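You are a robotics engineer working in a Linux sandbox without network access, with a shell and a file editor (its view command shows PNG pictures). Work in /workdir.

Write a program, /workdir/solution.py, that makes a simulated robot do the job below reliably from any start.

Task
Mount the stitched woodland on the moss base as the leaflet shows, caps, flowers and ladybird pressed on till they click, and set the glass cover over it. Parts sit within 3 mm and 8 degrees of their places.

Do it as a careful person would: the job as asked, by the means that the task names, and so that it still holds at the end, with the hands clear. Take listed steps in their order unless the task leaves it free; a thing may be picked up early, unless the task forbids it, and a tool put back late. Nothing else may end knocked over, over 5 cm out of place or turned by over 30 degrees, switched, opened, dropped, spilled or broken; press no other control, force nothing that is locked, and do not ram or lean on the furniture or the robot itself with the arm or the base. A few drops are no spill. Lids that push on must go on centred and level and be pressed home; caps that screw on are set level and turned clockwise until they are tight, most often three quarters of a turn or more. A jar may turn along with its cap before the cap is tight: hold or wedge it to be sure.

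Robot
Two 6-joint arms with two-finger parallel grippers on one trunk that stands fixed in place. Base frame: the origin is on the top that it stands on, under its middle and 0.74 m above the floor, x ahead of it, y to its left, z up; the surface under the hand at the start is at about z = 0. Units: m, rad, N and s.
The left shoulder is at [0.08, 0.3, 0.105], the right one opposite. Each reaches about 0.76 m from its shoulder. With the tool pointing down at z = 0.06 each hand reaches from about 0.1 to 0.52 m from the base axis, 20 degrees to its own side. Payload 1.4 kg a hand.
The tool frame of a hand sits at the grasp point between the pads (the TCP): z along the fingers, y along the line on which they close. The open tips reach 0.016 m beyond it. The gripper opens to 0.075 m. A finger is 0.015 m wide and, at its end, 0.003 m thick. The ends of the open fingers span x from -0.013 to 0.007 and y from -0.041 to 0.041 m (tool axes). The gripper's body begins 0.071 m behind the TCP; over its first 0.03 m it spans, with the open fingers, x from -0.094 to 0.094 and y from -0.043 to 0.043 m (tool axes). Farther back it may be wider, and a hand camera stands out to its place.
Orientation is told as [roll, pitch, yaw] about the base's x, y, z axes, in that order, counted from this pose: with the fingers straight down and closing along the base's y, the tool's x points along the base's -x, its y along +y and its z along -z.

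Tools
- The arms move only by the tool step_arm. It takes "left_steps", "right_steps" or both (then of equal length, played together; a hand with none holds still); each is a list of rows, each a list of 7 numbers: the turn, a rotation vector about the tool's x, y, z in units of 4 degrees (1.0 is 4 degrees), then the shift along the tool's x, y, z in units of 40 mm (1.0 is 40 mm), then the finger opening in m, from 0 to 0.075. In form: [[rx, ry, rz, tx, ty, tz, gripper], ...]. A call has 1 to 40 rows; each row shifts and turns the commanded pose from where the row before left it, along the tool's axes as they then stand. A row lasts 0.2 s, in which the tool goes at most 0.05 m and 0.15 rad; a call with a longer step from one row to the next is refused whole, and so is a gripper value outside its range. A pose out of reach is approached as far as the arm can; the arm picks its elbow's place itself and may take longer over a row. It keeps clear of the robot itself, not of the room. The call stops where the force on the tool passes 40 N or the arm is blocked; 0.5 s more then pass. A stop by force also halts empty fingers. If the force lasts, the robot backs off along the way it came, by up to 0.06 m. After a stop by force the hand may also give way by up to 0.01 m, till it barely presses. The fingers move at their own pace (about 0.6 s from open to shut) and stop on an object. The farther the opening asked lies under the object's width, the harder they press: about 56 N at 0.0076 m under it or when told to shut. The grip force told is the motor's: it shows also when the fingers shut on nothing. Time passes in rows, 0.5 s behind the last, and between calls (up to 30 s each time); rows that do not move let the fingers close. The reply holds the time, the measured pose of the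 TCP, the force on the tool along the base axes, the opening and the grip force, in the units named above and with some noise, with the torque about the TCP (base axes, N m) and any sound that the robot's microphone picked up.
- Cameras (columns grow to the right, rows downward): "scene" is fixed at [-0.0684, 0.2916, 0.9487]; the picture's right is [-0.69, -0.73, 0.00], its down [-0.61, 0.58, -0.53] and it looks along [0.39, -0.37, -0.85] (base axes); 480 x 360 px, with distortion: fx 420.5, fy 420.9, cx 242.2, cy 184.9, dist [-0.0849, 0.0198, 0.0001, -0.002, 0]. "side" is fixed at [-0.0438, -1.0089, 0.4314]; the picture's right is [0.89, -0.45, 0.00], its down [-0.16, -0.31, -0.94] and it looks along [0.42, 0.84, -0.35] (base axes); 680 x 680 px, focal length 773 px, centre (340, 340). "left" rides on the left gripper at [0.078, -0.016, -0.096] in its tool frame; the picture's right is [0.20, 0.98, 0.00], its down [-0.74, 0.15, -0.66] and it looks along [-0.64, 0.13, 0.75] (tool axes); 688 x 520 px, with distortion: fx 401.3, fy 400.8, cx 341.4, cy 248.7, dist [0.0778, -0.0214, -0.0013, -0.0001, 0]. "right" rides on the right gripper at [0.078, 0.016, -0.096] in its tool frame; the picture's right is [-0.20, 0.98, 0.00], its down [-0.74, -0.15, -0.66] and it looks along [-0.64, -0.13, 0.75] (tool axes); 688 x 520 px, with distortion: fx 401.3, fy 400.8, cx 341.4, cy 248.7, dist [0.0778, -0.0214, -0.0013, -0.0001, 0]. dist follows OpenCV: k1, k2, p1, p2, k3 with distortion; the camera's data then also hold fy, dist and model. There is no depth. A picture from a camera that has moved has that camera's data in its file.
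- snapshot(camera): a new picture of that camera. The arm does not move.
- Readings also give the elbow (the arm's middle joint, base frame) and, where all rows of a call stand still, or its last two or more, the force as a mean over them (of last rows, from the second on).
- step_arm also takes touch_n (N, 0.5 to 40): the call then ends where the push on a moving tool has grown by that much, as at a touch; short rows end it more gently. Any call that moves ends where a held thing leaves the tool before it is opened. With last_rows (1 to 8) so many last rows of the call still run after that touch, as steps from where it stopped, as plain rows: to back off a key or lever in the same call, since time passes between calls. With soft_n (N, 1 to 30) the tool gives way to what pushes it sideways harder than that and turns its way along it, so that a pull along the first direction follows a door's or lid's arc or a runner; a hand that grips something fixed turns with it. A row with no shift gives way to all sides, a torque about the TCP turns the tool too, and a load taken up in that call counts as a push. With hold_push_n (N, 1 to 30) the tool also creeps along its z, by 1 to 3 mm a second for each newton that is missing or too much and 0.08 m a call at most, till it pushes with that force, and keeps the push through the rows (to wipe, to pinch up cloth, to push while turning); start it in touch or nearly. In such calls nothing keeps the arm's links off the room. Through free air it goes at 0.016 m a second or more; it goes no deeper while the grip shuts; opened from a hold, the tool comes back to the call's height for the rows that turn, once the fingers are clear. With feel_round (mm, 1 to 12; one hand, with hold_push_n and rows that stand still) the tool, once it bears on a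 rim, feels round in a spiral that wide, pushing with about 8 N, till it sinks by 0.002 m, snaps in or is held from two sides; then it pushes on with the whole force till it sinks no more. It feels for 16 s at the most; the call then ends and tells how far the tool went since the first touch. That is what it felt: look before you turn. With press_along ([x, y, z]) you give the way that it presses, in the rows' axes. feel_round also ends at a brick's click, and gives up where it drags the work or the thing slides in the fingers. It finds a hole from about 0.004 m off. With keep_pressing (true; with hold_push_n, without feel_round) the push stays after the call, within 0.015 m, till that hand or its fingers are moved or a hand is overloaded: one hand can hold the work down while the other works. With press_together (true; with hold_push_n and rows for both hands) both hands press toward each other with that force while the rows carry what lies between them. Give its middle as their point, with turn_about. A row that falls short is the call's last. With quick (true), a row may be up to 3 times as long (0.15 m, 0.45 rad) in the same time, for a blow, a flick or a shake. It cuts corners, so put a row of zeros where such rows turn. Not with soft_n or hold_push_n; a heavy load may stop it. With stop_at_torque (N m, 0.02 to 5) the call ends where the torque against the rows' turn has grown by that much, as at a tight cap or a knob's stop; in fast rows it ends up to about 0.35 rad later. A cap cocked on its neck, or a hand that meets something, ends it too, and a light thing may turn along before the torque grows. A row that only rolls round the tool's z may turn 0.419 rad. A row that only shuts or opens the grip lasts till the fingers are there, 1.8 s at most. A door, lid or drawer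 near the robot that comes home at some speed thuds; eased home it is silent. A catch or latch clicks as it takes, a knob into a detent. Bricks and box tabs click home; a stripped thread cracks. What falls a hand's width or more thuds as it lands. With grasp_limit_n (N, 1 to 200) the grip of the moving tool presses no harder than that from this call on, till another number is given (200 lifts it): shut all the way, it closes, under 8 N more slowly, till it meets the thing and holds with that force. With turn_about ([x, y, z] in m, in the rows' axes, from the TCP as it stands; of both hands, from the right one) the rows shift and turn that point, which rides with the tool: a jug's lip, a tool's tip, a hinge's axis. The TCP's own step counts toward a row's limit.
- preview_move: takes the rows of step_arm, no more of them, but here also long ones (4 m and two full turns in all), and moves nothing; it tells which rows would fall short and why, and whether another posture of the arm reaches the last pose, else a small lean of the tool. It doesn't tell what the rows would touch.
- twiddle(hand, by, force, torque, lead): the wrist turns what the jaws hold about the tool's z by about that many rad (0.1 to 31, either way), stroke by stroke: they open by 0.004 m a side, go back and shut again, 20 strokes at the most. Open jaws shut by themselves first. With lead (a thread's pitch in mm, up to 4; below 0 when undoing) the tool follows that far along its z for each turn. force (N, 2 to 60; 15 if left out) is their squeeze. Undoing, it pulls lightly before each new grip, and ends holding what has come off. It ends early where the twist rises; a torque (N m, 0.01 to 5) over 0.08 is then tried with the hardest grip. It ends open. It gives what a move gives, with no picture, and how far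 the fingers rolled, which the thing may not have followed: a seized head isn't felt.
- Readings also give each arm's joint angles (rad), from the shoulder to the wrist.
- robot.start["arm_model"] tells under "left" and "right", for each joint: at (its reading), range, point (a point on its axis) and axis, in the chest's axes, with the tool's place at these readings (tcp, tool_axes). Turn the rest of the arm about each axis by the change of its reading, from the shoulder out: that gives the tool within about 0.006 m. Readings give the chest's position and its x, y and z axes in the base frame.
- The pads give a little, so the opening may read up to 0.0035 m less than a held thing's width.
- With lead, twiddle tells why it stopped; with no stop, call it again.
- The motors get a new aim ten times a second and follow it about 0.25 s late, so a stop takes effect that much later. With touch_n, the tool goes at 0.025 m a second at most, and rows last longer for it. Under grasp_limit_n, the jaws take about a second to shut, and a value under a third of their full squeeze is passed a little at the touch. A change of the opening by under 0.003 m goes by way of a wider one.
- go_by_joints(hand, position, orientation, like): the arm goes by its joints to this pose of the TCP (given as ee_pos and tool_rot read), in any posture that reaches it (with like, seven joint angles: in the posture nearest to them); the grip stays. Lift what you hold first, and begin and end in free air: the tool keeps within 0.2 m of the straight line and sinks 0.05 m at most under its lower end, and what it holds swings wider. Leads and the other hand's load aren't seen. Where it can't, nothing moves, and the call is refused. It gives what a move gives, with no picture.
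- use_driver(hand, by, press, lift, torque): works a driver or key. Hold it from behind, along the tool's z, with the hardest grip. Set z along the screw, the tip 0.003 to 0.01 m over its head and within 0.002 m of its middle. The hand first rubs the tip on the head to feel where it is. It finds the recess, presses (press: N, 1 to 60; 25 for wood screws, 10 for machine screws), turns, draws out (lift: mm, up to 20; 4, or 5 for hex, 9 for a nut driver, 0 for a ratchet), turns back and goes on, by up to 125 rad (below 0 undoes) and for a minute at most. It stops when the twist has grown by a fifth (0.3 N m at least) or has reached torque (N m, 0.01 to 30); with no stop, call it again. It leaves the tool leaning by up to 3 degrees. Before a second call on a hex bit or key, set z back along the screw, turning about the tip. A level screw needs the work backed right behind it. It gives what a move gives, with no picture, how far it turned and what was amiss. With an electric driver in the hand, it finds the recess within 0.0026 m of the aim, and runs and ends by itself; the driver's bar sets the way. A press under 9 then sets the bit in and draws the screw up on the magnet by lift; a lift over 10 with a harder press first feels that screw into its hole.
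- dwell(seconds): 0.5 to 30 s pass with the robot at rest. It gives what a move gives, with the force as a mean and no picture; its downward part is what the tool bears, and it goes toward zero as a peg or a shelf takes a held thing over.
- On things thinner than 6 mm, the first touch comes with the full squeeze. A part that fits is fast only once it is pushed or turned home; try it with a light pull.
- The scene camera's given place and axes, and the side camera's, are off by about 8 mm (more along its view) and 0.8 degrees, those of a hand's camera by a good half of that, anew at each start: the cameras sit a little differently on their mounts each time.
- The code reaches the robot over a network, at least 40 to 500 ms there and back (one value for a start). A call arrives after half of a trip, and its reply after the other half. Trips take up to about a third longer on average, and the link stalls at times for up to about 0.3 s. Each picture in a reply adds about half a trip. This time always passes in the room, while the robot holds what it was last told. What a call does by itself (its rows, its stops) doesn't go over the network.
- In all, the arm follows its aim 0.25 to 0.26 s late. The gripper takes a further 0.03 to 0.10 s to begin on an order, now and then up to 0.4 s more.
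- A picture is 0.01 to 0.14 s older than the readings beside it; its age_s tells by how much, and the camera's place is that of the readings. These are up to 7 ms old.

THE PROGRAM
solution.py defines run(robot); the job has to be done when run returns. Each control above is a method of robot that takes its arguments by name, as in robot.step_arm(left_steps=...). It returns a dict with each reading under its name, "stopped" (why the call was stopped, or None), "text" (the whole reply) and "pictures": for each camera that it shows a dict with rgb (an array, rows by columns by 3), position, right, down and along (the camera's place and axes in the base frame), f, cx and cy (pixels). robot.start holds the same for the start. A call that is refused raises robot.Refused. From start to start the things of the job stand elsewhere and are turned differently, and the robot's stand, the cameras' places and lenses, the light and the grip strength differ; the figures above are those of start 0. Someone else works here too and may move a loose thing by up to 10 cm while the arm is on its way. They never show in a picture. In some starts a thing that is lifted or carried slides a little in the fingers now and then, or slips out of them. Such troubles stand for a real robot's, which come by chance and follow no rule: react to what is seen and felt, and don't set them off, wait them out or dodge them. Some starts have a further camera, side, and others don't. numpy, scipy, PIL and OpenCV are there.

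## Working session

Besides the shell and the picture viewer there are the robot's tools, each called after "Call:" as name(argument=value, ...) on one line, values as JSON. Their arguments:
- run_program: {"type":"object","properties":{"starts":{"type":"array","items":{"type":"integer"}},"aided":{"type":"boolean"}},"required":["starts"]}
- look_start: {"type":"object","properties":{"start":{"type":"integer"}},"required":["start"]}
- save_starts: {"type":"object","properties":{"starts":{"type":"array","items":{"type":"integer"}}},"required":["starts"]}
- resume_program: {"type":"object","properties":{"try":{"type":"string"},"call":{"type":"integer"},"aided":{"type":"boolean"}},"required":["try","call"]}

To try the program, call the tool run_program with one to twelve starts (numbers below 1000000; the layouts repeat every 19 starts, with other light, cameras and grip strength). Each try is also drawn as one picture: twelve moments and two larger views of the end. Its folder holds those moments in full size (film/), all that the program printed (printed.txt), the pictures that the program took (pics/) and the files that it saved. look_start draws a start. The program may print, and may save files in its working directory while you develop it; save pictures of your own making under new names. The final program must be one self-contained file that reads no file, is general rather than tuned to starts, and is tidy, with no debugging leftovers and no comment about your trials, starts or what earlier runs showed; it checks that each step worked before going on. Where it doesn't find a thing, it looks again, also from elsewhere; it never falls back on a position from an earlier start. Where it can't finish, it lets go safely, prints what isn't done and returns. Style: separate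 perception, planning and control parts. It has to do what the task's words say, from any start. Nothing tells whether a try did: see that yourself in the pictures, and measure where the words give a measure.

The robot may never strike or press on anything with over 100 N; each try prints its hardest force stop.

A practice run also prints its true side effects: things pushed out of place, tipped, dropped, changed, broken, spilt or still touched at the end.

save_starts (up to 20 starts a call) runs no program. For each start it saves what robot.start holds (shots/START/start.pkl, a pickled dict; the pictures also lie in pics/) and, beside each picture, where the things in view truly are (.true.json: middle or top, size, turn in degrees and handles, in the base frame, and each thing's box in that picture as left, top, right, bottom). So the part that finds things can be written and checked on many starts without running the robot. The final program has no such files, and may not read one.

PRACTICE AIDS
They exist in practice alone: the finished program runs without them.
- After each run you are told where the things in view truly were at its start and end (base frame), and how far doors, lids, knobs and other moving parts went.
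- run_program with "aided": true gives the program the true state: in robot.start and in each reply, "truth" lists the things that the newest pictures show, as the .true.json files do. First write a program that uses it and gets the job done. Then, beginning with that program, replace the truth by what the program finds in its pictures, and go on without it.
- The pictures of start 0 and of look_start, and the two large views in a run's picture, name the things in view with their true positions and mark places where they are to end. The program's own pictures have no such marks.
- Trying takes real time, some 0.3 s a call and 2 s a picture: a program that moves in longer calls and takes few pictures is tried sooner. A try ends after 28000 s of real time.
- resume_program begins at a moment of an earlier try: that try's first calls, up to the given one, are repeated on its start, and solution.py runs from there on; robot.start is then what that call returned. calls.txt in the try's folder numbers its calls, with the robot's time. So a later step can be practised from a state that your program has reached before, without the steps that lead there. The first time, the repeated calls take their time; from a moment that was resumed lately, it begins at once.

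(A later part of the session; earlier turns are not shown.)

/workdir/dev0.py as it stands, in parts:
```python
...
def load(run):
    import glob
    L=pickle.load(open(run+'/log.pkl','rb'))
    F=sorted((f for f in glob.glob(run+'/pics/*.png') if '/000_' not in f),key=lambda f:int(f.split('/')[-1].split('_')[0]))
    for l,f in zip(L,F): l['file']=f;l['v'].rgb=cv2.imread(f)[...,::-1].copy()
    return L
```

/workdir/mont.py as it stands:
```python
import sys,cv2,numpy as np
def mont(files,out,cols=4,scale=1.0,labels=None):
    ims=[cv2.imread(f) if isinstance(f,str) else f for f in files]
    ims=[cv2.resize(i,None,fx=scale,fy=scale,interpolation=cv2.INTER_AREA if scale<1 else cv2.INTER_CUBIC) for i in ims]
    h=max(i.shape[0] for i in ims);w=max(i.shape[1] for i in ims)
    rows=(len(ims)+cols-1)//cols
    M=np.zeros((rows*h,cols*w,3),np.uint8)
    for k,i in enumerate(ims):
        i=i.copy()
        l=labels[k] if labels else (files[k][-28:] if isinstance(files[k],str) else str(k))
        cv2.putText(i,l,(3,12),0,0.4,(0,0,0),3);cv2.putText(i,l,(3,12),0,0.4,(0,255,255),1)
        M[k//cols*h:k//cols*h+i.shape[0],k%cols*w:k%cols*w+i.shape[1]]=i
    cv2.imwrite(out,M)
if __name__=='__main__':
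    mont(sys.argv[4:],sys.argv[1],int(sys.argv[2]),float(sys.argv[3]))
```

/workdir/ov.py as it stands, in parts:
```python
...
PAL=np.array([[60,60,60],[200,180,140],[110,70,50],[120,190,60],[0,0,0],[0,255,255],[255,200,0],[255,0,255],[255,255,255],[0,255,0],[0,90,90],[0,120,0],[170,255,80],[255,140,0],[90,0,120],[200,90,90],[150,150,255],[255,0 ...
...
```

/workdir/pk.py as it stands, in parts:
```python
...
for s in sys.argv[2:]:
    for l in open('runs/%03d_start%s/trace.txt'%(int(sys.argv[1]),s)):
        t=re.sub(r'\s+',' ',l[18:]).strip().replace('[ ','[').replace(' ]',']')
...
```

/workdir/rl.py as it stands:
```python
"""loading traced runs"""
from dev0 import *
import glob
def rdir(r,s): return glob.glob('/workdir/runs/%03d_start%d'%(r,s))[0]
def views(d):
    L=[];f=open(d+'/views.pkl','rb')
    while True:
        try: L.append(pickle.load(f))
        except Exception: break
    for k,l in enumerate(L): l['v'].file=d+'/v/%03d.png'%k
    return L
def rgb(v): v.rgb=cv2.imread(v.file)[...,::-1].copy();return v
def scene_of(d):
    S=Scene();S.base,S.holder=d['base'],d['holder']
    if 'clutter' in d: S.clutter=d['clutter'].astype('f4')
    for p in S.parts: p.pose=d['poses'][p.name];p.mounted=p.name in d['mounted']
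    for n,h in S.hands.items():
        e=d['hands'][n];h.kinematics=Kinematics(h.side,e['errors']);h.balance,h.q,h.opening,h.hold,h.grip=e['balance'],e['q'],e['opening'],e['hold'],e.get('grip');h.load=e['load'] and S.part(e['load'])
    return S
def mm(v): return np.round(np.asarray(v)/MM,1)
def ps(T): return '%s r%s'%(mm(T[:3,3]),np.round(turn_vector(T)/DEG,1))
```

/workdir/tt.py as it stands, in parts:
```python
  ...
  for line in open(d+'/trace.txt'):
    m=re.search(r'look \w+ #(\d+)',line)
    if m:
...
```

Call:
run_program(starts=[1,3,4,5,6,7,12,14,16,17], aided=true)

```text
start 1: the program ran to its end; ended at 1498 s after 551 calls; force stops 0; side effects: none; picture: runs/016_start1/film.png
truly, at the start (base frame, m): moss base middle [0.313, 0.246, 0.017], turned 90.0 degrees; stitched snail middle [0.17, 0.505, 0.018], turned -15.0 degrees; stitched acorn middle [0.19, 0.614, 0.01], turned -55.0 degrees; stitched acorn middle [0.128, 0.561, 0.021], turned 148.0 degrees; tall fern middle [0.48, 0.442, 0.05], turned -123.0 degrees; short fern middle [0.475, 0.25, 0.005], turned -162.0 degrees; short toadstool stalk middle [0.484, 0.497, 0.008], turned 89.0 degrees; medium toadstool stalk middle [0.105, 0.687, 0.033], turned 99.0 degrees; tall toadstool stalk middle [0.421, 0.59, 0.05], turned -90.0 degrees; short flower stem middle [0.442, 0.378, 0.027], turned -77.0 degrees; tall flower stem middle [0.421, 0.52, 0.046], turned -90.0 degrees; glass cover middle [0.187, -0.105, 0.091], turned -106.0 degrees; toadstool cap middle [0.232, 0.081, 0.009], turned 109.0 degrees; toadstool cap middle [0.509, -0.016, 0.01], turned -108.0 degrees; toadstool cap middle [0.146, 0.159, 0.014], turned -25.0 degrees; flower head middle [0.297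, 0.52, 0.027], turned 150.0 degrees
truly, at the end (base frame, m): moss base middle [0.311, 0.363, 0.029], turned 95.0 degrees; stitched snail middle [0.372, 0.358, 0.053], turned 95.0 degrees; stitched acorn middle [0.361, 0.409, 0.06], turned 61.0 degrees; stitched acorn middle [0.334, 0.342, 0.052], turned -107.0 degrees; tall fern middle [0.264, 0.311, 0.079], turned 95.0 degrees; short fern middle [0.469, 0.244, 0.005], turned -159.0 degrees; short toadstool stalk middle [0.366, -0.453, 0.008], turned -134.0 degrees; medium toadstool stalk middle [0.308, 0.311, 0.061], turned 18.0 degrees; tall toadstool stalk middle [0.28, 0.358, 0.077], turned -142.0 degrees; short flower stem middle [0.14, 0.584, 0.027], turned 4.0 degrees; tall flower stem middle [0.309, 0.42, 0.08], turned 148.0 degrees; glass cover middle [0.22, -0.117, 0.091], turned -104.0 degrees; toadstool cap middle [0.232, 0.081, 0.009], turned 109.0 degrees; toadstool cap middle [0.308, 0.307, 0.096], turned 109.0 degrees; toadstool cap middle [0.309, -0.001, 0.014], turned 68.0 degrees; flower head middle [0.297, 0.52, 0.027], turned 150.0 degrees
Setback: the moss base is not where it was.
Setback: the right hand fell short of its aim.
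Setback: the short stalk is not where it was.
Setback: the left hand did not get hold of the short fern.
Setback: the left hand did not get hold of the short fern.
not done ['short stalk', 'short fern', 'short stem', 'yellow cap', 'white flower', 'blue flower', 'red cap', 'ladybird', 'cover']
cpu 122 views 162 rss 244

start 3: the program ran to its end; ended at 2464 s after 959 calls; force stops 0; side effects: none; picture: runs/016_start3/film.png
truly, at the start (base frame, m): moss base middle [0.317, -0.008, 0.017], turned -87.0 degrees; stitched snail middle [0.164, 0.332, 0.018], turned -134.0 degrees; stitched acorn middle [0.135, 0.069, 0.021], turned 11.0 degrees; stitched acorn middle [0.31, 0.445, 0.027], turned -114.0 degrees; tall fern middle [0.551, 0.333, 0.005], turned -149.0 degrees; short fern middle [0.463, 0.099, 0.005], turned -2.0 degrees; short toadstool stalk middle [0.129, 0.172, 0.023], turned -99.0 degrees; medium toadstool stalk middle [0.187, 0.225, 0.033], turned -35.0 degrees; tall toadstool stalk middle [0.421, 0.34, 0.05], turned -90.0 degrees; short flower stem middle [0.51, 0.472, 0.027], turned -175.0 degrees; tall flower stem middle [0.421, 0.27, 0.046], turned -90.0 degrees; glass cover middle [0.264, -0.378, 0.091], turned -95.0 degrees; toadstool cap middle [0.439, -0.371, 0.009], turned -177.0 degrees; toadstool cap middle [0.339, -0.212, 0.01], turned 88.0 degrees; toadstool cap middle [0.111, -0.126, 0.014], turned -136.0 degrees; flower head middle [0.392, 0.197, 0.027], turned -139.0 degrees
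truly, at the end (base frame, m): moss base middle [0.198, 0.462, 0.033], turned 48.0 degrees; stitched snail middle [0.232, 0.415, 0.063], turned 48.0 degrees; stitched acorn middle [0.195, 0.432, 0.059], turned -54.0 degrees; stitched acorn middle [0.262, 0.457, 0.069], turned 148.0 degrees; tall fern middle [0.125, -0.045, 0.005], turned 158.0 degrees; short fern middle [0.113, -0.579, 0.041], turned -27.0 degrees; short toadstool stalk middle [0.221, 0.463, 0.065], turned -85.0 degrees; medium toadstool stalk middle [0.147, 0.444, 0.068], turned 149.0 degrees; tall toadstool stalk middle [0.169, 0.485, 0.078], turned -9.0 degrees; short flower stem middle [0.26, 0.074, 0.027], turned 121.0 degrees; tall flower stem middle [0.221, 0.023, 0.04], turned 45.0 degrees; glass cover middle [0.264, -0.378, 0.091], turned -95.0 degrees; toadstool cap middle [0.332, 0.108, 0.009], turned 138.0 degrees; toadstool cap middle [0.191, 0.088, 0.01], turned 126.0 degrees; toadstool cap middle [0.111, -0.126, 0.014], turned -136.0 degrees; flower head middle [0.398, 0.27, 0.03], turned -139.0 degrees
Setback: out of the left hand's reach.
Setback: the left hand came down on something by the tall fern.
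Setback: the moss base is not where it was.
Setback: the moss base is not in sight.
Setback: the moss base is not in sight.
not done ['tall fern', 'short fern', 'short stem', 'tall stem', 'yellow cap', 'white flower', 'brown cap', 'blue flower', 'red cap', 'ladybird', 'cover']
cpu 273 views 309 rss 255

start 4: the program ran to its end; ended at 733 s after 300 calls; force stops 1, the hardest at 40 N; side effects: none; picture: runs/016_start4/film.png
truly, at the start (base frame, m): moss base middle [0.3, -0.02, 0.017], turned -82.0 degrees; stitched snail middle [0.155, 0.395, 0.018], turned 149.0 degrees; stitched acorn middle [0.168, 0.171, 0.021], turned -113.0 degrees; stitched acorn middle [0.251, 0.29, 0.027], turned -90.0 degrees; tall fern middle [0.129, 0.088, 0.005], turned 174.0 degrees; short fern middle [0.504, 0.312, 0.005], turned 86.0 degrees; short toadstool stalk middle [0.257, 0.441, 0.023], turned -68.0 degrees; medium toadstool stalk middle [0.508, 0.394, 0.033], turned -56.0 degrees; tall toadstool stalk middle [0.421, 0.29, 0.05], turned -90.0 degrees; short flower stem middle [0.162, 0.224, 0.027], turned -6.0 degrees; tall flower stem middle [0.421, 0.22, 0.046], turned -90.0 degrees; glass cover middle [0.336, -0.442, 0.091], turned 87.0 degrees; toadstool cap middle [0.468, -0.178, 0.009], turned -78.0 degrees; toadstool cap middle [0.298, -0.202, 0.01], turned -162.0 degrees; toadstool cap middle [0.09, -0.112, 0.014], turned 112.0 degrees; flower head middle [0.106, 0.043, 0.01], turned -8.0 degrees
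truly, at the end (base frame, m): moss base middle [0.386, 0.083, 0.017], turned -56.0 degrees; stitched snail middle [0.332, 0.056, 0.041], turned -56.0 degrees; stitched acorn middle [0.356, 0.089, 0.043], turned 134.0 degrees; stitched acorn middle [0.366, 0.017, 0.043], turned 144.0 degrees; tall fern middle [0.13, 0.088, 0.005], turned 176.0 degrees; short fern middle [0.504, 0.312, 0.005], turned 86.0 degrees; short toadstool stalk middle [0.252, 0.473, 0.008], turned 40.0 degrees; medium toadstool stalk middle [0.365, 0.128, 0.055], turned -121.0 degrees; tall toadstool stalk middle [0.414, 0.099, 0.066], turned -172.0 degrees; short flower stem middle [0.162, 0.224, 0.027], turned -6.0 degrees; tall flower stem middle [0.431, 0.295, 0.046], turned -84.0 degrees; glass cover middle [0.336, -0.442, 0.091], turned 87.0 degrees; toadstool cap middle [0.468, -0.178, 0.009], turned -78.0 degrees; toadstool cap middle [0.298, -0.202, 0.01], turned -162.0 degrees; toadstool cap middle [0.09, -0.112, 0.014], turned 112.0 degrees; flower head middle [0.363, 0.445, 0.027], turned -70.0 degrees
Setback: the moss base is not where it was.
Setback: stopped in row 12 (left hand): the force on the tool passed its limit at 40 N (the readings are from 
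Setback: the short stalk is not where it was.
Setback: the short stalk is not where it was.
Setback: the tall stalk is not where it was.

    self.watcher.seek_again(trouble.part)
    ~~~~~~~~~~~~~~~~~~~~~~~^^^^^^^^^^^^^^
  File "/workdir/sol.py", line 2401, in seek_again
    part.mounted = self.scene.is_seated(part)
                   ~~~~~~~~~~~~~~~~~~~~^^^^^^
  File "<string>", line 36, in cs
ValueError: matmul: Input operand 1 does not have enough dimensions (has 0, gufunc core with signature (n?,k),(k,m?)->(n?,m?) requires 1)

cpu 73 views 106 rss 265

start 5: the program ran to its end; ended at 1235 s after 606 calls; force stops 0; side effects: none; picture: runs/016_start5/film.png
truly, at the start (base frame, m): moss base middle [0.324, 0.015, 0.017], turned -93.0 degrees; stitched snail middle [0.182, 0.245, 0.018], turned 45.0 degrees; stitched acorn middle [0.537, 0.363, 0.021], turned 23.0 degrees; stitched acorn middle [0.12, 0.064, 0.021], turned -57.0 degrees; tall fern middle [0.497, 0.261, 0.005], turned 57.0 degrees; short fern middle [0.182, 0.455, 0.005], turned -19.0 degrees; short toadstool stalk middle [0.519, 0.428, 0.023], turned 4.0 degrees; medium toadstool stalk middle [0.402, 0.471, 0.033], turned 92.0 degrees; tall toadstool stalk middle [0.421, 0.34, 0.05], turned -90.0 degrees; short flower stem middle [0.579, 0.335, 0.027], turned -49.0 degrees; tall flower stem middle [0.421, 0.27, 0.046], turned -90.0 degrees; glass cover middle [0.389, -0.324, 0.091], turned 92.0 degrees; toadstool cap middle [0.104, -0.002, 0.01], turned 174.0 degrees; toadstool cap middle [0.163, -0.164, 0.014], turned 23.0 degrees; flower head middle [0.224, 0.518, 0.009], turned -17.0 degrees; flower head middle [0.188, 0.175, 0.009], turned -56.0 degrees
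truly, at the end (base frame, m): moss base middle [0.324, 0.015, 0.017], turned -93.0 degrees; stitched snail middle [0.265, 0.026, 0.041], turned -93.0 degrees; stitched acorn middle [0.304, 0.037, 0.043], turned 113.0 degrees; stitched acorn middle [0.258, -0.008, 0.044], turned 16.0 degrees; tall fern middle [0.306, -0.46, 0.05], turned 37.0 degrees; short fern middle [0.187, 0.466, 0.005], turned -20.0 degrees; short toadstool stalk middle [0.303, -0.004, 0.045], turned -72.0 degrees; medium toadstool stalk middle [0.335, 0.062, 0.055], turned 24.0 degrees; tall toadstool stalk middle [0.356, 0.01, 0.066], turned -148.0 degrees; short flower stem middle [0.285, 0.071, 0.049], turned -100.0 degrees; tall flower stem middle [0.318, -0.047, 0.062], turned -150.0 degrees; glass cover middle [0.317, 0.031, 0.119], turned 163.0 degrees; toadstool cap middle [0.303, -0.004, 0.069], turned -91.0 degrees; toadstool cap middle [0.335, 0.062, 0.09], turned -1.0 degrees; toadstool cap middle [0.163, -0.164, 0.014], turned 23.0 degrees; flower head middle [0.285, 0.071, 0.077], turned 77.0 degrees
Setback: the moss base is not where it was.
Setback: the moss base is not where it was.
Setback: the left hand did not get hold of the short fern.
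Setback: the left hand did not get hold of the short fern.
Setback: the right hand fell short of its aim.

    self.watcher.seek_again(trouble.part)
    ~~~~~~~~~~~~~~~~~~~~~~~^^^^^^^^^^^^^^
  File "/workdir/sol.py", line 2401, in seek_again
    part.mounted = self.scene.is_seated(part)
                   ~~~~~~~~~~~~~~~~~~~~^^^^^^
  File "<string>", line 36, in cs
ValueError: matmul: Input operand 1 does not have enough dimensions (has 0, gufunc core with signature (n?,k),(k,m?)->(n?,m?) requires 1)

cpu 96 views 180 rss 253

start 6: the program ran to its end; ended at 1355 s after 513 calls; force stops 1, the hardest at 41 N; side effects: none; picture: runs/016_start6/film.png
truly, at the start (base frame, m): moss base middle [0.316, -0.13, 0.017], turned -90.0 degrees; stitched snail middle [0.191, 0.027, 0.007], turned -93.0 degrees; stitched acorn middle [0.272, 0.005, 0.021], turned 35.0 degrees; stitched acorn middle [0.52, 0.315, 0.021], turned 171.0 degrees; tall fern middle [0.403, 0.372, 0.005], turned 147.0 degrees; short fern middle [0.292, 0.349, 0.005], turned 97.0 degrees; short toadstool stalk middle [0.12, -0.055, 0.023], turned 130.0 degrees; medium toadstool stalk middle [0.14, 0.137, 0.033], turned 28.0 degrees; tall toadstool stalk middle [0.421, 0.19, 0.05], turned -90.0 degrees; short flower stem middle [0.365, 0.004, 0.027], turned 130.0 degrees; tall flower stem middle [0.421, 0.12, 0.046], turned -90.0 degrees; glass cover middle [0.182, -0.515, 0.091], turned -3.0 degrees; toadstool cap middle [0.459, -0.161, 0.009], turned -4.0 degrees; toadstool cap middle [0.339, -0.378, 0.01], turned -78.0 degrees; toadstool cap middle [0.151, -0.321, 0.014], turned 106.0 degrees; flower head middle [0.48, 0.206, 0.009], turned 115.0 degrees
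truly, at the end (base frame, m): moss base middle [0.453, -0.493, 0.061], turned 84.0 degrees; stitched snail middle [0.19, 0.026, 0.007], turned -93.0 degrees; stitched acorn middle [0.45, -0.508, 0.019], turned -105.0 degrees; stitched acorn middle [0.426, -0.439, 0.018], turned -104.0 degrees; tall fern middle [0.15, -0.017, 0.05], turned 93.0 degrees; medium toadstool stalk middle [0.477, -0.538, 0.027], turned 1.0 degrees; tall toadstool stalk middle [0.509, -0.492, 0.036], turned 112.0 degrees; short flower stem middle [0.365, 0.004, 0.027], turned 130.0 degrees; tall flower stem middle [0.421, 0.12, 0.046], turned -90.0 degrees; glass cover middle [0.17, -0.522, 0.091], turned -1.0 degrees; toadstool cap middle [0.459, -0.161, 0.009], turned -4.0 degrees; toadstool cap middle [0.339, -0.378, 0.01], turned -78.0 degrees; toadstool cap middle [0.151, -0.321, 0.014], turned 106.0 degrees; flower head middle [0.48, 0.206, 0.009], turned 115.0 degrees; flower head middle [0.462, -0.025, 0.009], turned -99.0 degrees; ladybird middle [0.354, -0.313, 0.007], turned -79.0 degrees
Setback: the left hand fell short of its aim.
Setback: the left hand came down on something by the snail.
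Setback: the left hand came down on something by the snail.
Setback: the moss base is not where it was.
Setback: the moss base is not in sight.

    self.watcher.seek_again(trouble.part)
    ~~~~~~~~~~~~~~~~~~~~~~~^^^^^^^^^^^^^^
  File "/workdir/sol.py", line 2401, in seek_again
    part.mounted = self.scene.is_seated(part)
                   ~~~~~~~~~~~~~~~~~~~~^^^^^^
  File "<string>", line 36, in cs
ValueError: matmul: Input operand 1 does not have enough dimensions (has 0, gufunc core with signature (n?,k),(k,m?)->(n?,m?) requires 1)

cpu 111 views 166 rss 265

start 7: the program ran to its end; ended at 1487 s after 670 calls; force stops 0; side effects: none; picture: runs/016_start7/film.png
truly, at the start (base frame, m): moss base middle [0.301, -0.058, 0.017], turned -84.0 degrees; stitched snail middle [0.188, 0.332, 0.007], turned 111.0 degrees; stitched acorn middle [0.093, 0.031, 0.021], turned 144.0 degrees; stitched acorn middle [0.145, 0.345, 0.01], turned -126.0 degrees; tall fern middle [0.569, 0.261, 0.005], turned -14.0 degrees; short fern middle [0.191, 0.248, 0.005], turned -36.0 degrees; short toadstool stalk middle [0.234, 0.43, 0.023], turned -50.0 degrees; medium toadstool stalk middle [0.263, 0.093, 0.033], turned -47.0 degrees; tall toadstool stalk middle [0.421, 0.29, 0.05], turned -90.0 degrees; short flower stem middle [0.153, 0.374, 0.027], turned 55.0 degrees; tall flower stem middle [0.421, 0.22, 0.046], turned -90.0 degrees; glass cover middle [0.263, -0.444, 0.091], turned 88.0 degrees; toadstool cap middle [0.159, -0.218, 0.009], turned 176.0 degrees; toadstool cap middle [0.447, -0.254, 0.01], turned -91.0 degrees; toadstool cap middle [0.078, -0.15, 0.014], turned 97.0 degrees; flower head middle [0.14, 0.267, 0.009], turned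 106.0 degrees
truly, at the end (base frame, m): moss base middle [0.301, -0.058, 0.017], turned -84.0 degrees; stitched snail middle [0.187, 0.332, 0.007], turned 111.0 degrees; stitched acorn middle [0.278, -0.04, 0.043], turned 37.0 degrees; stitched acorn middle [0.252, -0.108, 0.043], turned -128.0 degrees; tall fern middle [0.122, -0.021, 0.05], turned 49.0 degrees; short fern middle [0.191, 0.248, 0.005], turned -36.0 degrees; short toadstool stalk middle [0.283, -0.08, 0.045], turned -113.0 degrees; medium toadstool stalk middle [0.304, -0.01, 0.055], turned -69.0 degrees; tall toadstool stalk middle [0.333, -0.058, 0.066], turned -145.0 degrees; short flower stem middle [0.254, -0.009, 0.049], turned 171.0 degrees; tall flower stem middle [0.305, -0.12, 0.062], turned 50.0 degrees; glass cover middle [0.263, -0.444, 0.091], turned 88.0 degrees; toadstool cap middle [0.283, -0.08, 0.069], turned -147.0 degrees; toadstool cap middle [0.304, -0.01, 0.09], turned 171.0 degrees; toadstool cap middle [0.333, -0.058, 0.116], turned -164.0 degrees; flower head middle [0.254, -0.009, 0.077], turned -62.0 degrees
Setback: the left hand came down on something by the snail.
Setback: the left hand came down on something by the snail.
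Setback: the moss base is not where it was.
Setback: the moss base is not where it was.
Setback: the left hand came down on something by the short fern.

    self.watcher.seek_again(trouble.part)
    ~~~~~~~~~~~~~~~~~~~~~~~^^^^^^^^^^^^^^
  File "/workdir/sol.py", line 2401, in seek_again
    part.mounted = self.scene.is_seated(part)
                   ~~~~~~~~~~~~~~~~~~~~^^^^^^
  File "<string>", line 36, in cs
ValueError: matmul: Input operand 1 does not have enough dimensions (has 0, gufunc core with signature (n?,k),(k,m?)->(n?,m?) requires 1)

cpu 109 views 196 rss 253

start 12: the program ran to its end; ended at 663 s after 251 calls; force stops 0; side effects: none; picture: runs/016_start12/film.png
truly, at the start (base frame, m): moss base middle [0.334, 0.266, 0.017], turned 170.0 degrees; stitched snail middle [0.556, 0.611, 0.018], turned -76.0 degrees; stitched acorn middle [0.278, 0.721, 0.01], turned 151.0 degrees; stitched acorn middle [0.603, 0.678, 0.021], turned 8.0 degrees; tall fern middle [0.074, 0.496, 0.005], turned 123.0 degrees; short fern middle [0.551, 0.531, 0.005], turned 174.0 degrees; short toadstool stalk middle [0.118, 0.597, 0.023], turned 100.0 degrees; medium toadstool stalk middle [0.125, 0.647, 0.033], turned -155.0 degrees; tall toadstool stalk middle [0.421, 0.59, 0.05], turned -90.0 degrees; short flower stem middle [0.155, 0.539, 0.027], turned -10.0 degrees; tall flower stem middle [0.421, 0.52, 0.046], turned -90.0 degrees; glass cover middle [0.45, -0.123, 0.091], turned -104.0 degrees; toadstool cap middle [0.429, 0.102, 0.009], turned 119.0 degrees; toadstool cap middle [0.31, 0.072, 0.01], turned -84.0 degrees; toadstool cap middle [0.229, 0.085, 0.014], turned 158.0 degrees; flower head middle [0.175, 0.716, 0.009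], turned -111.0 degrees
truly, at the end (base frame, m): moss base middle [0.334, 0.266, 0.017], turned 170.0 degrees; stitched snail middle [0.141, 0.063, 0.018], turned 162.0 degrees; stitched acorn middle [0.137, 0.012, 0.01], turned 38.0 degrees; stitched acorn middle [0.639, 0.687, 0.01], turned -40.0 degrees; tall fern middle [0.074, 0.496, 0.005], turned 123.0 degrees; short fern middle [0.551, 0.531, 0.005], turned 174.0 degrees; short toadstool stalk middle [0.118, 0.597, 0.023], turned 100.0 degrees; medium toadstool stalk middle [0.125, 0.647, 0.033], turned -155.0 degrees; tall toadstool stalk middle [0.242, -0.062, 0.008], turned -151.0 degrees; short flower stem middle [0.155, 0.539, 0.027], turned -10.0 degrees; tall flower stem middle [0.421, 0.52, 0.046], turned -90.0 degrees; glass cover middle [0.45, -0.123, 0.091], turned -104.0 degrees; toadstool cap middle [0.429, 0.102, 0.009], turned 119.0 degrees; toadstool cap middle [0.31, 0.072, 0.01], turned -84.0 degrees; toadstool cap middle [0.229, 0.085, 0.014], turned 158.0 degrees; flower head middle [0.175, 0.716, 0.009], turned -111.0 degrees
Setback: the left hand did not get hold of the inner acorn.
Setback: the inner acorn is not where it was.
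Setback: the right hand did not get hold of the outer acorn.
Setback: the right hand did not get hold of the outer acorn.
Setback: the tall stalk is not where it was.

    self.watcher.seek_again(trouble.part)
    ~~~~~~~~~~~~~~~~~~~~~~~^^^^^^^^^^^^^^
  File "/workdir/sol.py", line 2401, in seek_again
    part.mounted = self.scene.is_seated(part)
                   ~~~~~~~~~~~~~~~~~~~~^^^^^^
  File "<string>", line 36, in cs
ValueError: matmul: Input operand 1 does not have enough dimensions (has 0, gufunc core with signature (n?,k),(k,m?)->(n?,m?) requires 1)

cpu 88 views 85 rss 259

start 14: the program ran to its end; ended at 1110 s after 536 calls; force stops 0; side effects: none; picture: runs/016_start14/film.png
truly, at the start (base frame, m): moss base middle [0.355, -0.038, 0.017], turned -80.0 degrees; stitched snail middle [0.387, 0.431, 0.018], turned 37.0 degrees; stitched acorn middle [0.194, 0.021, 0.021], turned -124.0 degrees; stitched acorn middle [0.14, 0.054, 0.021], turned 24.0 degrees; tall fern middle [0.083, 0.156, 0.005], turned -61.0 degrees; short fern middle [0.601, 0.345, 0.005], turned 111.0 degrees; short toadstool stalk middle [0.173, 0.304, 0.023], turned 118.0 degrees; medium toadstool stalk middle [0.504, 0.284, 0.033], turned -84.0 degrees; tall toadstool stalk middle [0.421, 0.29, 0.05], turned -90.0 degrees; short flower stem middle [0.486, 0.14, 0.027], turned 139.0 degrees; tall flower stem middle [0.421, 0.22, 0.046], turned -90.0 degrees; glass cover middle [0.422, -0.39, 0.091], turned 28.0 degrees; toadstool cap middle [0.175, -0.095, 0.009], turned 28.0 degrees; toadstool cap middle [0.218, -0.337, 0.01], turned 22.0 degrees; toadstool cap middle [0.239, -0.22, 0.014], turned 82.0 degrees; flower head middle [0.209,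 0.393, 0.011], turned -178.0 degrees
truly, at the end (base frame, m): moss base middle [0.391, 0.107, 0.017], turned -117.0 degrees; stitched snail middle [0.341, 0.142, 0.041], turned -117.0 degrees; stitched acorn middle [0.323, 0.093, 0.043], turned -177.0 degrees; stitched acorn middle [0.382, 0.135, 0.043], turned -22.0 degrees; tall fern middle [0.083, 0.156, 0.005], turned -61.0 degrees; short fern middle [0.145, 0.014, 0.041], turned 27.0 degrees; short toadstool stalk middle [0.364, 0.098, 0.045], turned 89.0 degrees; medium toadstool stalk middle [0.42, 0.146, 0.055], turned 178.0 degrees; tall toadstool stalk middle [0.418, 0.089, 0.066], turned -173.0 degrees; short flower stem middle [0.379, 0.174, 0.049], turned 97.0 degrees; tall flower stem middle [0.36, 0.053, 0.062], turned -163.0 degrees; glass cover middle [0.422, -0.39, 0.091], turned 28.0 degrees; toadstool cap middle [0.364, 0.098, 0.069], turned 169.0 degrees; toadstool cap middle [0.218, -0.337, 0.01], turned 22.0 degrees; toadstool cap middle [0.239, -0.22, 0.014], turned 82.0 degrees; flower head middle [0.332, 0.438, 0.027], turned 163.0 degrees
Setback: the left hand came down on something by the tall fern.
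Setback: the left hand fell short of its aim.
Setback: the short fern does not sit in its place.
Setback: the moss base is not where it was.
Setback: the moss base is not where it was.

    self.watcher.seek_again(trouble.part)
    ~~~~~~~~~~~~~~~~~~~~~~~^^^^^^^^^^^^^^
  File "/workdir/sol.py", line 2401, in seek_again
    part.mounted = self.scene.is_seated(part)
                   ~~~~~~~~~~~~~~~~~~~~^^^^^^
  File "<string>", line 36, in cs
ValueError: matmul: Input operand 1 does not have enough dimensions (has 0, gufunc core with signature (n?,k),(k,m?)->(n?,m?) requires 1)

cpu 98 views 162 rss 253

start 16: the program ran to its end; ended at 1558 s after 730 calls; force stops 1, the hardest at 40 N; side effects: none; picture: runs/016_start16/film.png
truly, at the start (base frame, m): moss base middle [0.313, -0.169, 0.017], turned -84.0 degrees; stitched snail middle [0.19, 0.182, 0.007], turned -58.0 degrees; stitched acorn middle [0.544, 0.178, 0.021], turned -115.0 degrees; stitched acorn middle [0.357, -0.013, 0.01], turned -178.0 degrees; tall fern middle [0.346, 0.319, 0.005], turned -113.0 degrees; short fern middle [0.092, -0.091, 0.005], turned -172.0 degrees; short toadstool stalk middle [0.455, 0.273, 0.028], turned 38.0 degrees; medium toadstool stalk middle [0.536, 0.24, 0.033], turned 105.0 degrees; tall toadstool stalk middle [0.421, 0.19, 0.05], turned -90.0 degrees; short flower stem middle [0.332, 0.361, 0.027], turned 31.0 degrees; tall flower stem middle [0.421, 0.12, 0.046], turned -90.0 degrees; glass cover middle [0.136, -0.489, 0.091], turned -110.0 degrees; toadstool cap middle [0.386, -0.347, 0.009], turned -85.0 degrees; toadstool cap middle [0.386, -0.45, 0.01], turned 139.0 degrees; toadstool cap middle [0.15, -0.318, 0.014],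 turned -1.0 degrees; flower head middle [0.152, 0.009, 0.009], turned 45.0 degrees
truly, at the end (base frame, m): moss base middle [0.319, -0.209, 0.017], turned -98.0 degrees; stitched snail middle [0.191, 0.18, 0.007], turned -60.0 degrees; stitched acorn middle [0.302, -0.186, 0.043], turned 167.0 degrees; stitched acorn middle [0.26, -0.246, 0.043], turned -129.0 degrees; tall fern middle [0.294, -0.525, 0.05], turned 69.0 degrees; short fern middle [0.357, -0.262, 0.064], turned -98.0 degrees; short toadstool stalk middle [0.297, -0.227, 0.045], turned -42.0 degrees; medium toadstool stalk middle [0.334, -0.163, 0.055], turned 45.0 degrees; tall toadstool stalk middle [0.166, 0.076, 0.044], turned -102.0 degrees; short flower stem middle [0.285, -0.15, 0.049], turned -35.0 degrees; tall flower stem middle [0.309, -0.268, 0.062], turned -128.0 degrees; glass cover middle [0.323, -0.188, 0.12], turned -1.0 degrees; toadstool cap middle [0.297, -0.227, 0.069], turned 150.0 degrees; toadstool cap middle [0.334, -0.163, 0.09], turned -151.0 degrees; toadstool cap middle [0.15, -0.318, 0.014], turned -1.0 degrees; flower head middle [0.285, -0.15, 0.077], turned -17.0 degrees
Setback: the outer acorn has slipped in the left hand.
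Setback: the left hand came down on something by the snail.
Setback: the left hand came down on something by the snail.
Setback: stopped in row 7 (left hand): the arm was blocked; the commanded pose is now the measured one.
Setback: stopped in row 6 (left hand): the force on the tool passed its limit at 40 N (the readings are from a

    self.watcher.seek_again(trouble.part)
    ~~~~~~~~~~~~~~~~~~~~~~~^^^^^^^^^^^^^^
  File "/workdir/sol.py", line 2401, in seek_again
    part.mounted = self.scene.is_seated(part)
                   ~~~~~~~~~~~~~~~~~~~~^^^^^^
  File "<string>", line 36, in cs
ValueError: matmul: Input operand 1 does not have enough dimensions (has 0, gufunc core with signature (n?,k),(k,m?)->(n?,m?) requires 1)

cpu 115 views 215 rss 246

start 17: the program ran to its end; ended at 1361 s after 601 calls; force stops 3, the hardest at 40 N; side effects: none; picture: runs/016_start17/film.png
truly, at the start (base frame, m): moss base middle [0.306, -0.052, 0.017], turned 89.0 degrees; stitched snail middle [0.626, 0.288, 0.018], turned 160.0 degrees; stitched acorn middle [0.428, 0.426, 0.021], turned 1.0 degrees; stitched acorn middle [0.126, 0.053, 0.021], turned -9.0 degrees; tall fern middle [0.498, 0.253, 0.005], turned -15.0 degrees; short fern middle [0.144, 0.182, 0.005], turned -54.0 degrees; short toadstool stalk middle [0.171, 0.319, 0.023], turned -178.0 degrees; tall toadstool stalk middle [0.421, 0.29, 0.05], turned -90.0 degrees; short flower stem middle [0.44, -0.025, 0.027], turned 21.0 degrees; tall flower stem middle [0.421, 0.22, 0.046], turned -90.0 degrees; glass cover middle [0.26, -0.42, 0.091], turned 89.0 degrees; toadstool cap middle [0.458, -0.221, 0.009], turned -93.0 degrees; toadstool cap middle [0.425, -0.319, 0.01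], turned -63.0 degrees; toadstool cap middle [0.263, -0.259, 0.014], turned 23.0 degrees; flower head middle [0.488, 0.385, 0.009], turned 143.0 degrees; flower head middle [0.383, 0.351, 0.027], turned -136.0 degrees
truly, at the end (base frame, m): moss base middle [0.344, 0.022, 0.017], turned 82.0 degrees; stitched snail middle [0.402, 0.006, 0.041], turned 83.0 degrees; stitched acorn middle [0.404, 0.058, 0.043], turned 87.0 degrees; stitched acorn middle [0.362, -0.001, 0.043], turned 149.0 degrees; tall fern middle [0.287, -0.012, 0.073], turned 82.0 degrees; short fern middle [0.308, 0.076, 0.064], turned 81.0 degrees; short toadstool stalk middle [0.367, 0.039, 0.045], turned -47.0 degrees; tall toadstool stalk middle [0.313, 0.03, 0.066], turned -154.0 degrees; short flower stem middle [0.35, -0.239, 0.027], turned -8.0 degrees; tall flower stem middle [0.182, -0.006, 0.007], turned -21.0 degrees; glass cover middle [0.26, -0.42, 0.091], turned 89.0 degrees; toadstool cap middle [0.367, 0.039, 0.069], turned 86.0 degrees; toadstool cap middle [0.164, -0.584, 0.01], turned 41.0 degrees; toadstool cap middle [0.313, 0.03, 0.116], turned 70.0 degrees; flower head middle [0.488, 0.385, 0.009], turned 143.0 degrees; flower head middle [0.206, 0.023, 0.013], turned -67.0 degrees
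Setback: stopped in row 10 (right hand): the force on the tool passed its limit at 40 N (the readings are from
Setback: stopped in row 12 (left hand): the force on the tool passed its limit at 40 N (the readings are from 
Setback: stopped in row 10 (left hand): the force on the tool passed its limit at 40 N (the readings are from 
Setback: the short fern has swung round in the left hand.
Setback: the moss base is not where it was.

    self.watcher.seek_again(trouble.part)
    ~~~~~~~~~~~~~~~~~~~~~~~^^^^^^^^^^^^^^
  File "/workdir/sol.py", line 2401, in seek_again
    part.mounted = self.scene.is_seated(part)
                   ~~~~~~~~~~~~~~~~~~~~^^^^^^
  File "<string>", line 36, in cs
ValueError: matmul: Input operand 1 does not have enough dimensions (has 0, gufunc core with signature (n?,k),(k,m?)->(n?,m?) requires 1)

cpu 95 views 174 rss 254
```

```bash
cd /workdir; cat > sb.py <<'EOF'
"""sb.py run starts: one line per setback"""
import sys,re,glob
r=int(sys.argv[1])
for d in sorted(glob.glob('runs/%03d_start*'%r),key=lambda d:int(d.split('start')[1])):
    s=d.split('start')[1]
    if sys.argv[2:] and s not in sys.argv[2:]: continue
    k=0;xs=[];part='';out=[]
    for l in open(d+'/trace.txt'):
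        m=re.search(r'look \w+ #(\d+)',l)
        if m: k=m.group(1)
        m=re.search(r' plan (.*?) cost',l)
        if m: part=m.group(1)
        m=re.search(r' X (\w+)',l)
        if m: xs.append(m.group(1))
        if 'PRINT Setback' in l:
            t=l.split('Setback: ')[1].replace('the ','').replace(part,'~').replace(' is not where it was',' LOST').replace('moss ','').replace(' hand','').replace('stopped in row','stop')[:34].strip()
            out.append('%s#%s %s[%s] %s'%(l.split()[0],k,part,xs[0] if xs else '',t));xs=[]
    print(s,'|',' | '.join(out[:int(__import__('os').environ.get('N',7))]))
EOF
python3 sb.py 16; cat vw.py | head -30
```

```text
1 | 204#70 short stalk[try_seat] base LOST. | 211#71 short stalk[mount] right fell short of its aim. | 219#72 short stalk[lower] ~ LOST. | 305#94 short fern[close_on] left did not get hold of ~. | 319#98 short fern[close_on] left did not get hold of ~. | 334#104 short stem[try_seat] base LOST. | 342#106 short stem[try_seat] base LOST.
3 | 266#86 tall stalk[let_go] out of left's reach. | 280#89 tall fern[pick] left came down on something by ~. | 344#107 tall fern[try_seat] base LOST. | 359#113 tall fern[seek_base] base is not in sight. | 374#119 tall fern[seek_base] base is not in sight. | 389#125 tall fern[seek_base] base is not in sight. | 405#131 tall fern[seek_base] base is not in sight.
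4 | 129#52 outer acorn[try_seat] base LOST. | 172#61 snail[try_seat] stop 12 (left): force on tool pass | 182#63 short stalk[pick] ~ LOST. | 191#67 short stalk[pick] ~ LOST. | 221#77 tall stalk[pick] ~ LOST. | 271#91 tall fern[lower] white flower LOST.
5 | 262#84 tall fern[try_seat] base LOST. | 270#86 tall fern[try_seat] base LOST. | 292#89 short fern[close_on] left did not get hold of ~. | 309#92 short fern[close_on] left did not get hold of ~. | 483#139 red cap[pick] right fell short of its aim. | 488#140 red cap[pick] right fell short of its aim. | 576#165 cover[check_seated] ~ does not sit in its place.
6 | 169#56 outer acorn[let_go] left fell short of its aim. | 210#66 snail[pick] left came down on something by ~. | 221#70 snail[pick] left came down on something by ~. | 333#101 tall fern[try_seat] base LOST. | 348#107 tall fern[seek_base] base is not in sight. | 359#111 tall fern[seek_base] base is not in sight. | 365#112 tall fern[seek_base] base is not in sight.
7 | 168#60 snail[pick] left came down on something by ~. | 177#63 snail[pick] left came down on something by ~. | 277#90 tall fern[try_seat] base LOST. | 285#92 tall fern[try_seat] base LOST. | 303#95 short fern[set_down] left came down on something by ~. | 314#99 short fern[pick] left came down on something by ~. | 449#134 white flower[pick] ~ has slipped in right.
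12 | 107#43 inner acorn[close_on] left did not get hold of ~. | 117#47 inner acorn[pick] ~ LOST. | 150#54 outer acorn[close_on] right did not get hold of ~. | 164#56 outer acorn[close_on] right did not get hold of ~. | 186#60 snail[set_down] tall stalk LOST. | 219#70 snail[pick] ~ LOST.
14 | 250#80 tall fern[pick] left came down on something by ~. | 268#87 tall fern[close_on] left fell short of its aim. | 309#97 short fern[check_seated] ~ does not sit in its place. | 341#108 short fern[try_seat] base LOST. | 476#140 white flower[try_seat] base LOST. | 492#145 white flower[try_seat] base LOST. | 503#147 white flower[lower] ~ LOST.
16 | 114#43 outer acorn[pick] ~ has slipped in left. | 162#55 snail[set_down] left came down on something by ~. | 173#59 snail[pick] left came down on something by ~. | 242#78 tall stalk[try_seat] stop 7 (left): arm was blocked; co | 278#87 tall stalk[try_seat] stop 6 (left): force on tool passe | 376#111 tall fern[try_seat] base LOST. | 387#114 tall fern[hand_over] ~ has swung round in right.
17 | 109#43 inner acorn[try_seat] stop 10 (right): force on tool pas | 174#58 snail[try_seat] stop 12 (left): force on tool pass | 201#63 short stalk[try_seat] stop 10 (left): force on tool pass | 324#94 short fern[hand_over] ~ has swung round in left. | 365#106 short stem[try_seat] base LOST. | 373#108 short stem[try_seat] base LOST. | 454#128 brown cap[try_seat] base LOST.
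"""vw.py run start k... : crops with the refitted load (cyan), resting parts (magenta), sockets (yellow), true centres (red). env SEG=1, H=half size, C=columns, FULL=1"""
from rl import *
from ov import PAL
from tt import true_base
r,s=map(int,sys.argv[1:3]);d=rdir(r,s);L=views(d);T=[];E=os.environ.get
cache=pickle.load(open(d+'/cache.pkl','rb'))
for k in map(int,sys.argv[3:]):
    l=L[k];v=rgb(l['v']);S=scene_of(l['state'] if l['state']['base'] is not None else cache);h=S.hands[v.hand];v.balance=cache['hands'][v.hand]['balance'];v.pose=h.kinematics.tool(v.q)@h.kinematics.mount
    if re.search('mount|cover',l['tag']):
        b=locate_base(v,S.base,cache['moss'])
        if b is not None: S.move_base(b)
    half=int(E('H',110));c=np.array([344,175.]);N=int(E('N',400));txt=''
    for hh in S.hands.values():
        if hh.load: v.doubt=.1 if hh is h else 8;hh.load.pose,sc=fit_held(hh,[v]);txt='%.2f'%sc
    if E('FULL'): half=344;c=np.array([344,344.])
    z=N/2/half;M=np.array([[z,0,N/2-z*c[0]],[0,z,N/2-z*c[1]]]);ims=[]
    for im in [v.rgb]+([PAL[v.labels].repeat(2,0).repeat(2,1)] if E('SEG') else []):
        a=cv2.warpAffine(np.ascontiguousarray(im[...,::-1]),M,(N,N*520//688 if E('FULL') else N),flags=cv2.INTER_CUBIC if im is v.rgb else 0)
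        def dots(P,col,rad=0):
            for p in P: cv2.circle(a,tuple(np.rint(np.clip(p*z+M[:,2],-9,9999)).astype(int)),rad,col,-1)
        for p in S.parts:
            if p.pose is not None and not E('BARE'): dots(outline(v,p.shape,p.pose)[1],(255,0,255) if p in S.resting() else (255,255,0))
        dots(v.project(apply(S.base,SOCKETS)),(0,255,255),1)
        B=true_base(l['truth'])
        if B is not None: dots(v.project(apply(S.base@inverse(B),np.array([t['centre'] for t in l['truth']]))),(0,0,255),2)
        ims.append(a)
    cv2.putText(ims[0],'%d %s %s %s'%(k,v.hand[0],l['tag'][-14:],txt),(3,14),0,.5,(0,255,255));T.append(np.vstack(ims))
C=int(E('C',4));T+=[T[0]*0]*(-len(T)%C if len(T)>C else 0)
cv2.imwrite('/workdir/v/a.png',np.vstack([np.hstack(T[i:i+C]) for i in range(0,len(T),C)]))
```

```bash
cd /workdir && cat > mv.py <<'EOF'
"""mv.py run s:k s:k ... : full small pictures from several starts; env SEG, N, C"""
from rl import *
from ov import PAL
E=os.environ.get;r=int(sys.argv[1]);T=[];N=int(E('N',300));Ls={}
for a in sys.argv[2:]:
    s,k=map(int,a.split(':'));d=rdir(r,s);L=Ls.setdefault(s,None) or views(d);Ls[s]=L;v=rgb(L[k]['v']);v.balance=pickle.load(open(d+'/cache.pkl','rb'))['hands'][v.hand]['balance'];ims=[]
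    for im in [v.rgb]+([PAL[v.labels].repeat(2,0).repeat(2,1)] if E('SEG') else []):
        if E('H'): h=int(E('H'));im=im[max(175-h,0):max(175-h,0)+2*h,344-h:344+h]
        ims.append(cv2.resize(np.ascontiguousarray(im[...,::-1]),(N,N*im.shape[0]//im.shape[1]),interpolation=cv2.INTER_AREA))
    cv2.putText(ims[0],a+' '+v.hand[0],(3,14),0,.5,(0,255,255));T.append(np.vstack(ims))
C=int(E('C',5));T+=[T[0]*0]*(-len(T)%C if len(T)>C else 0)
cv2.imwrite('/workdir/v/a.png',np.vstack([np.hstack(T[i:i+C]) for i in range(0,len(T),C)]))
EOF
SEG=1 N=260 timeout 100 python3 mv.py 16 1:70 1:104 3:107 4:52 5:84 6:101 7:90 14:140 17:106 17:128
```

```text
(no output)
```

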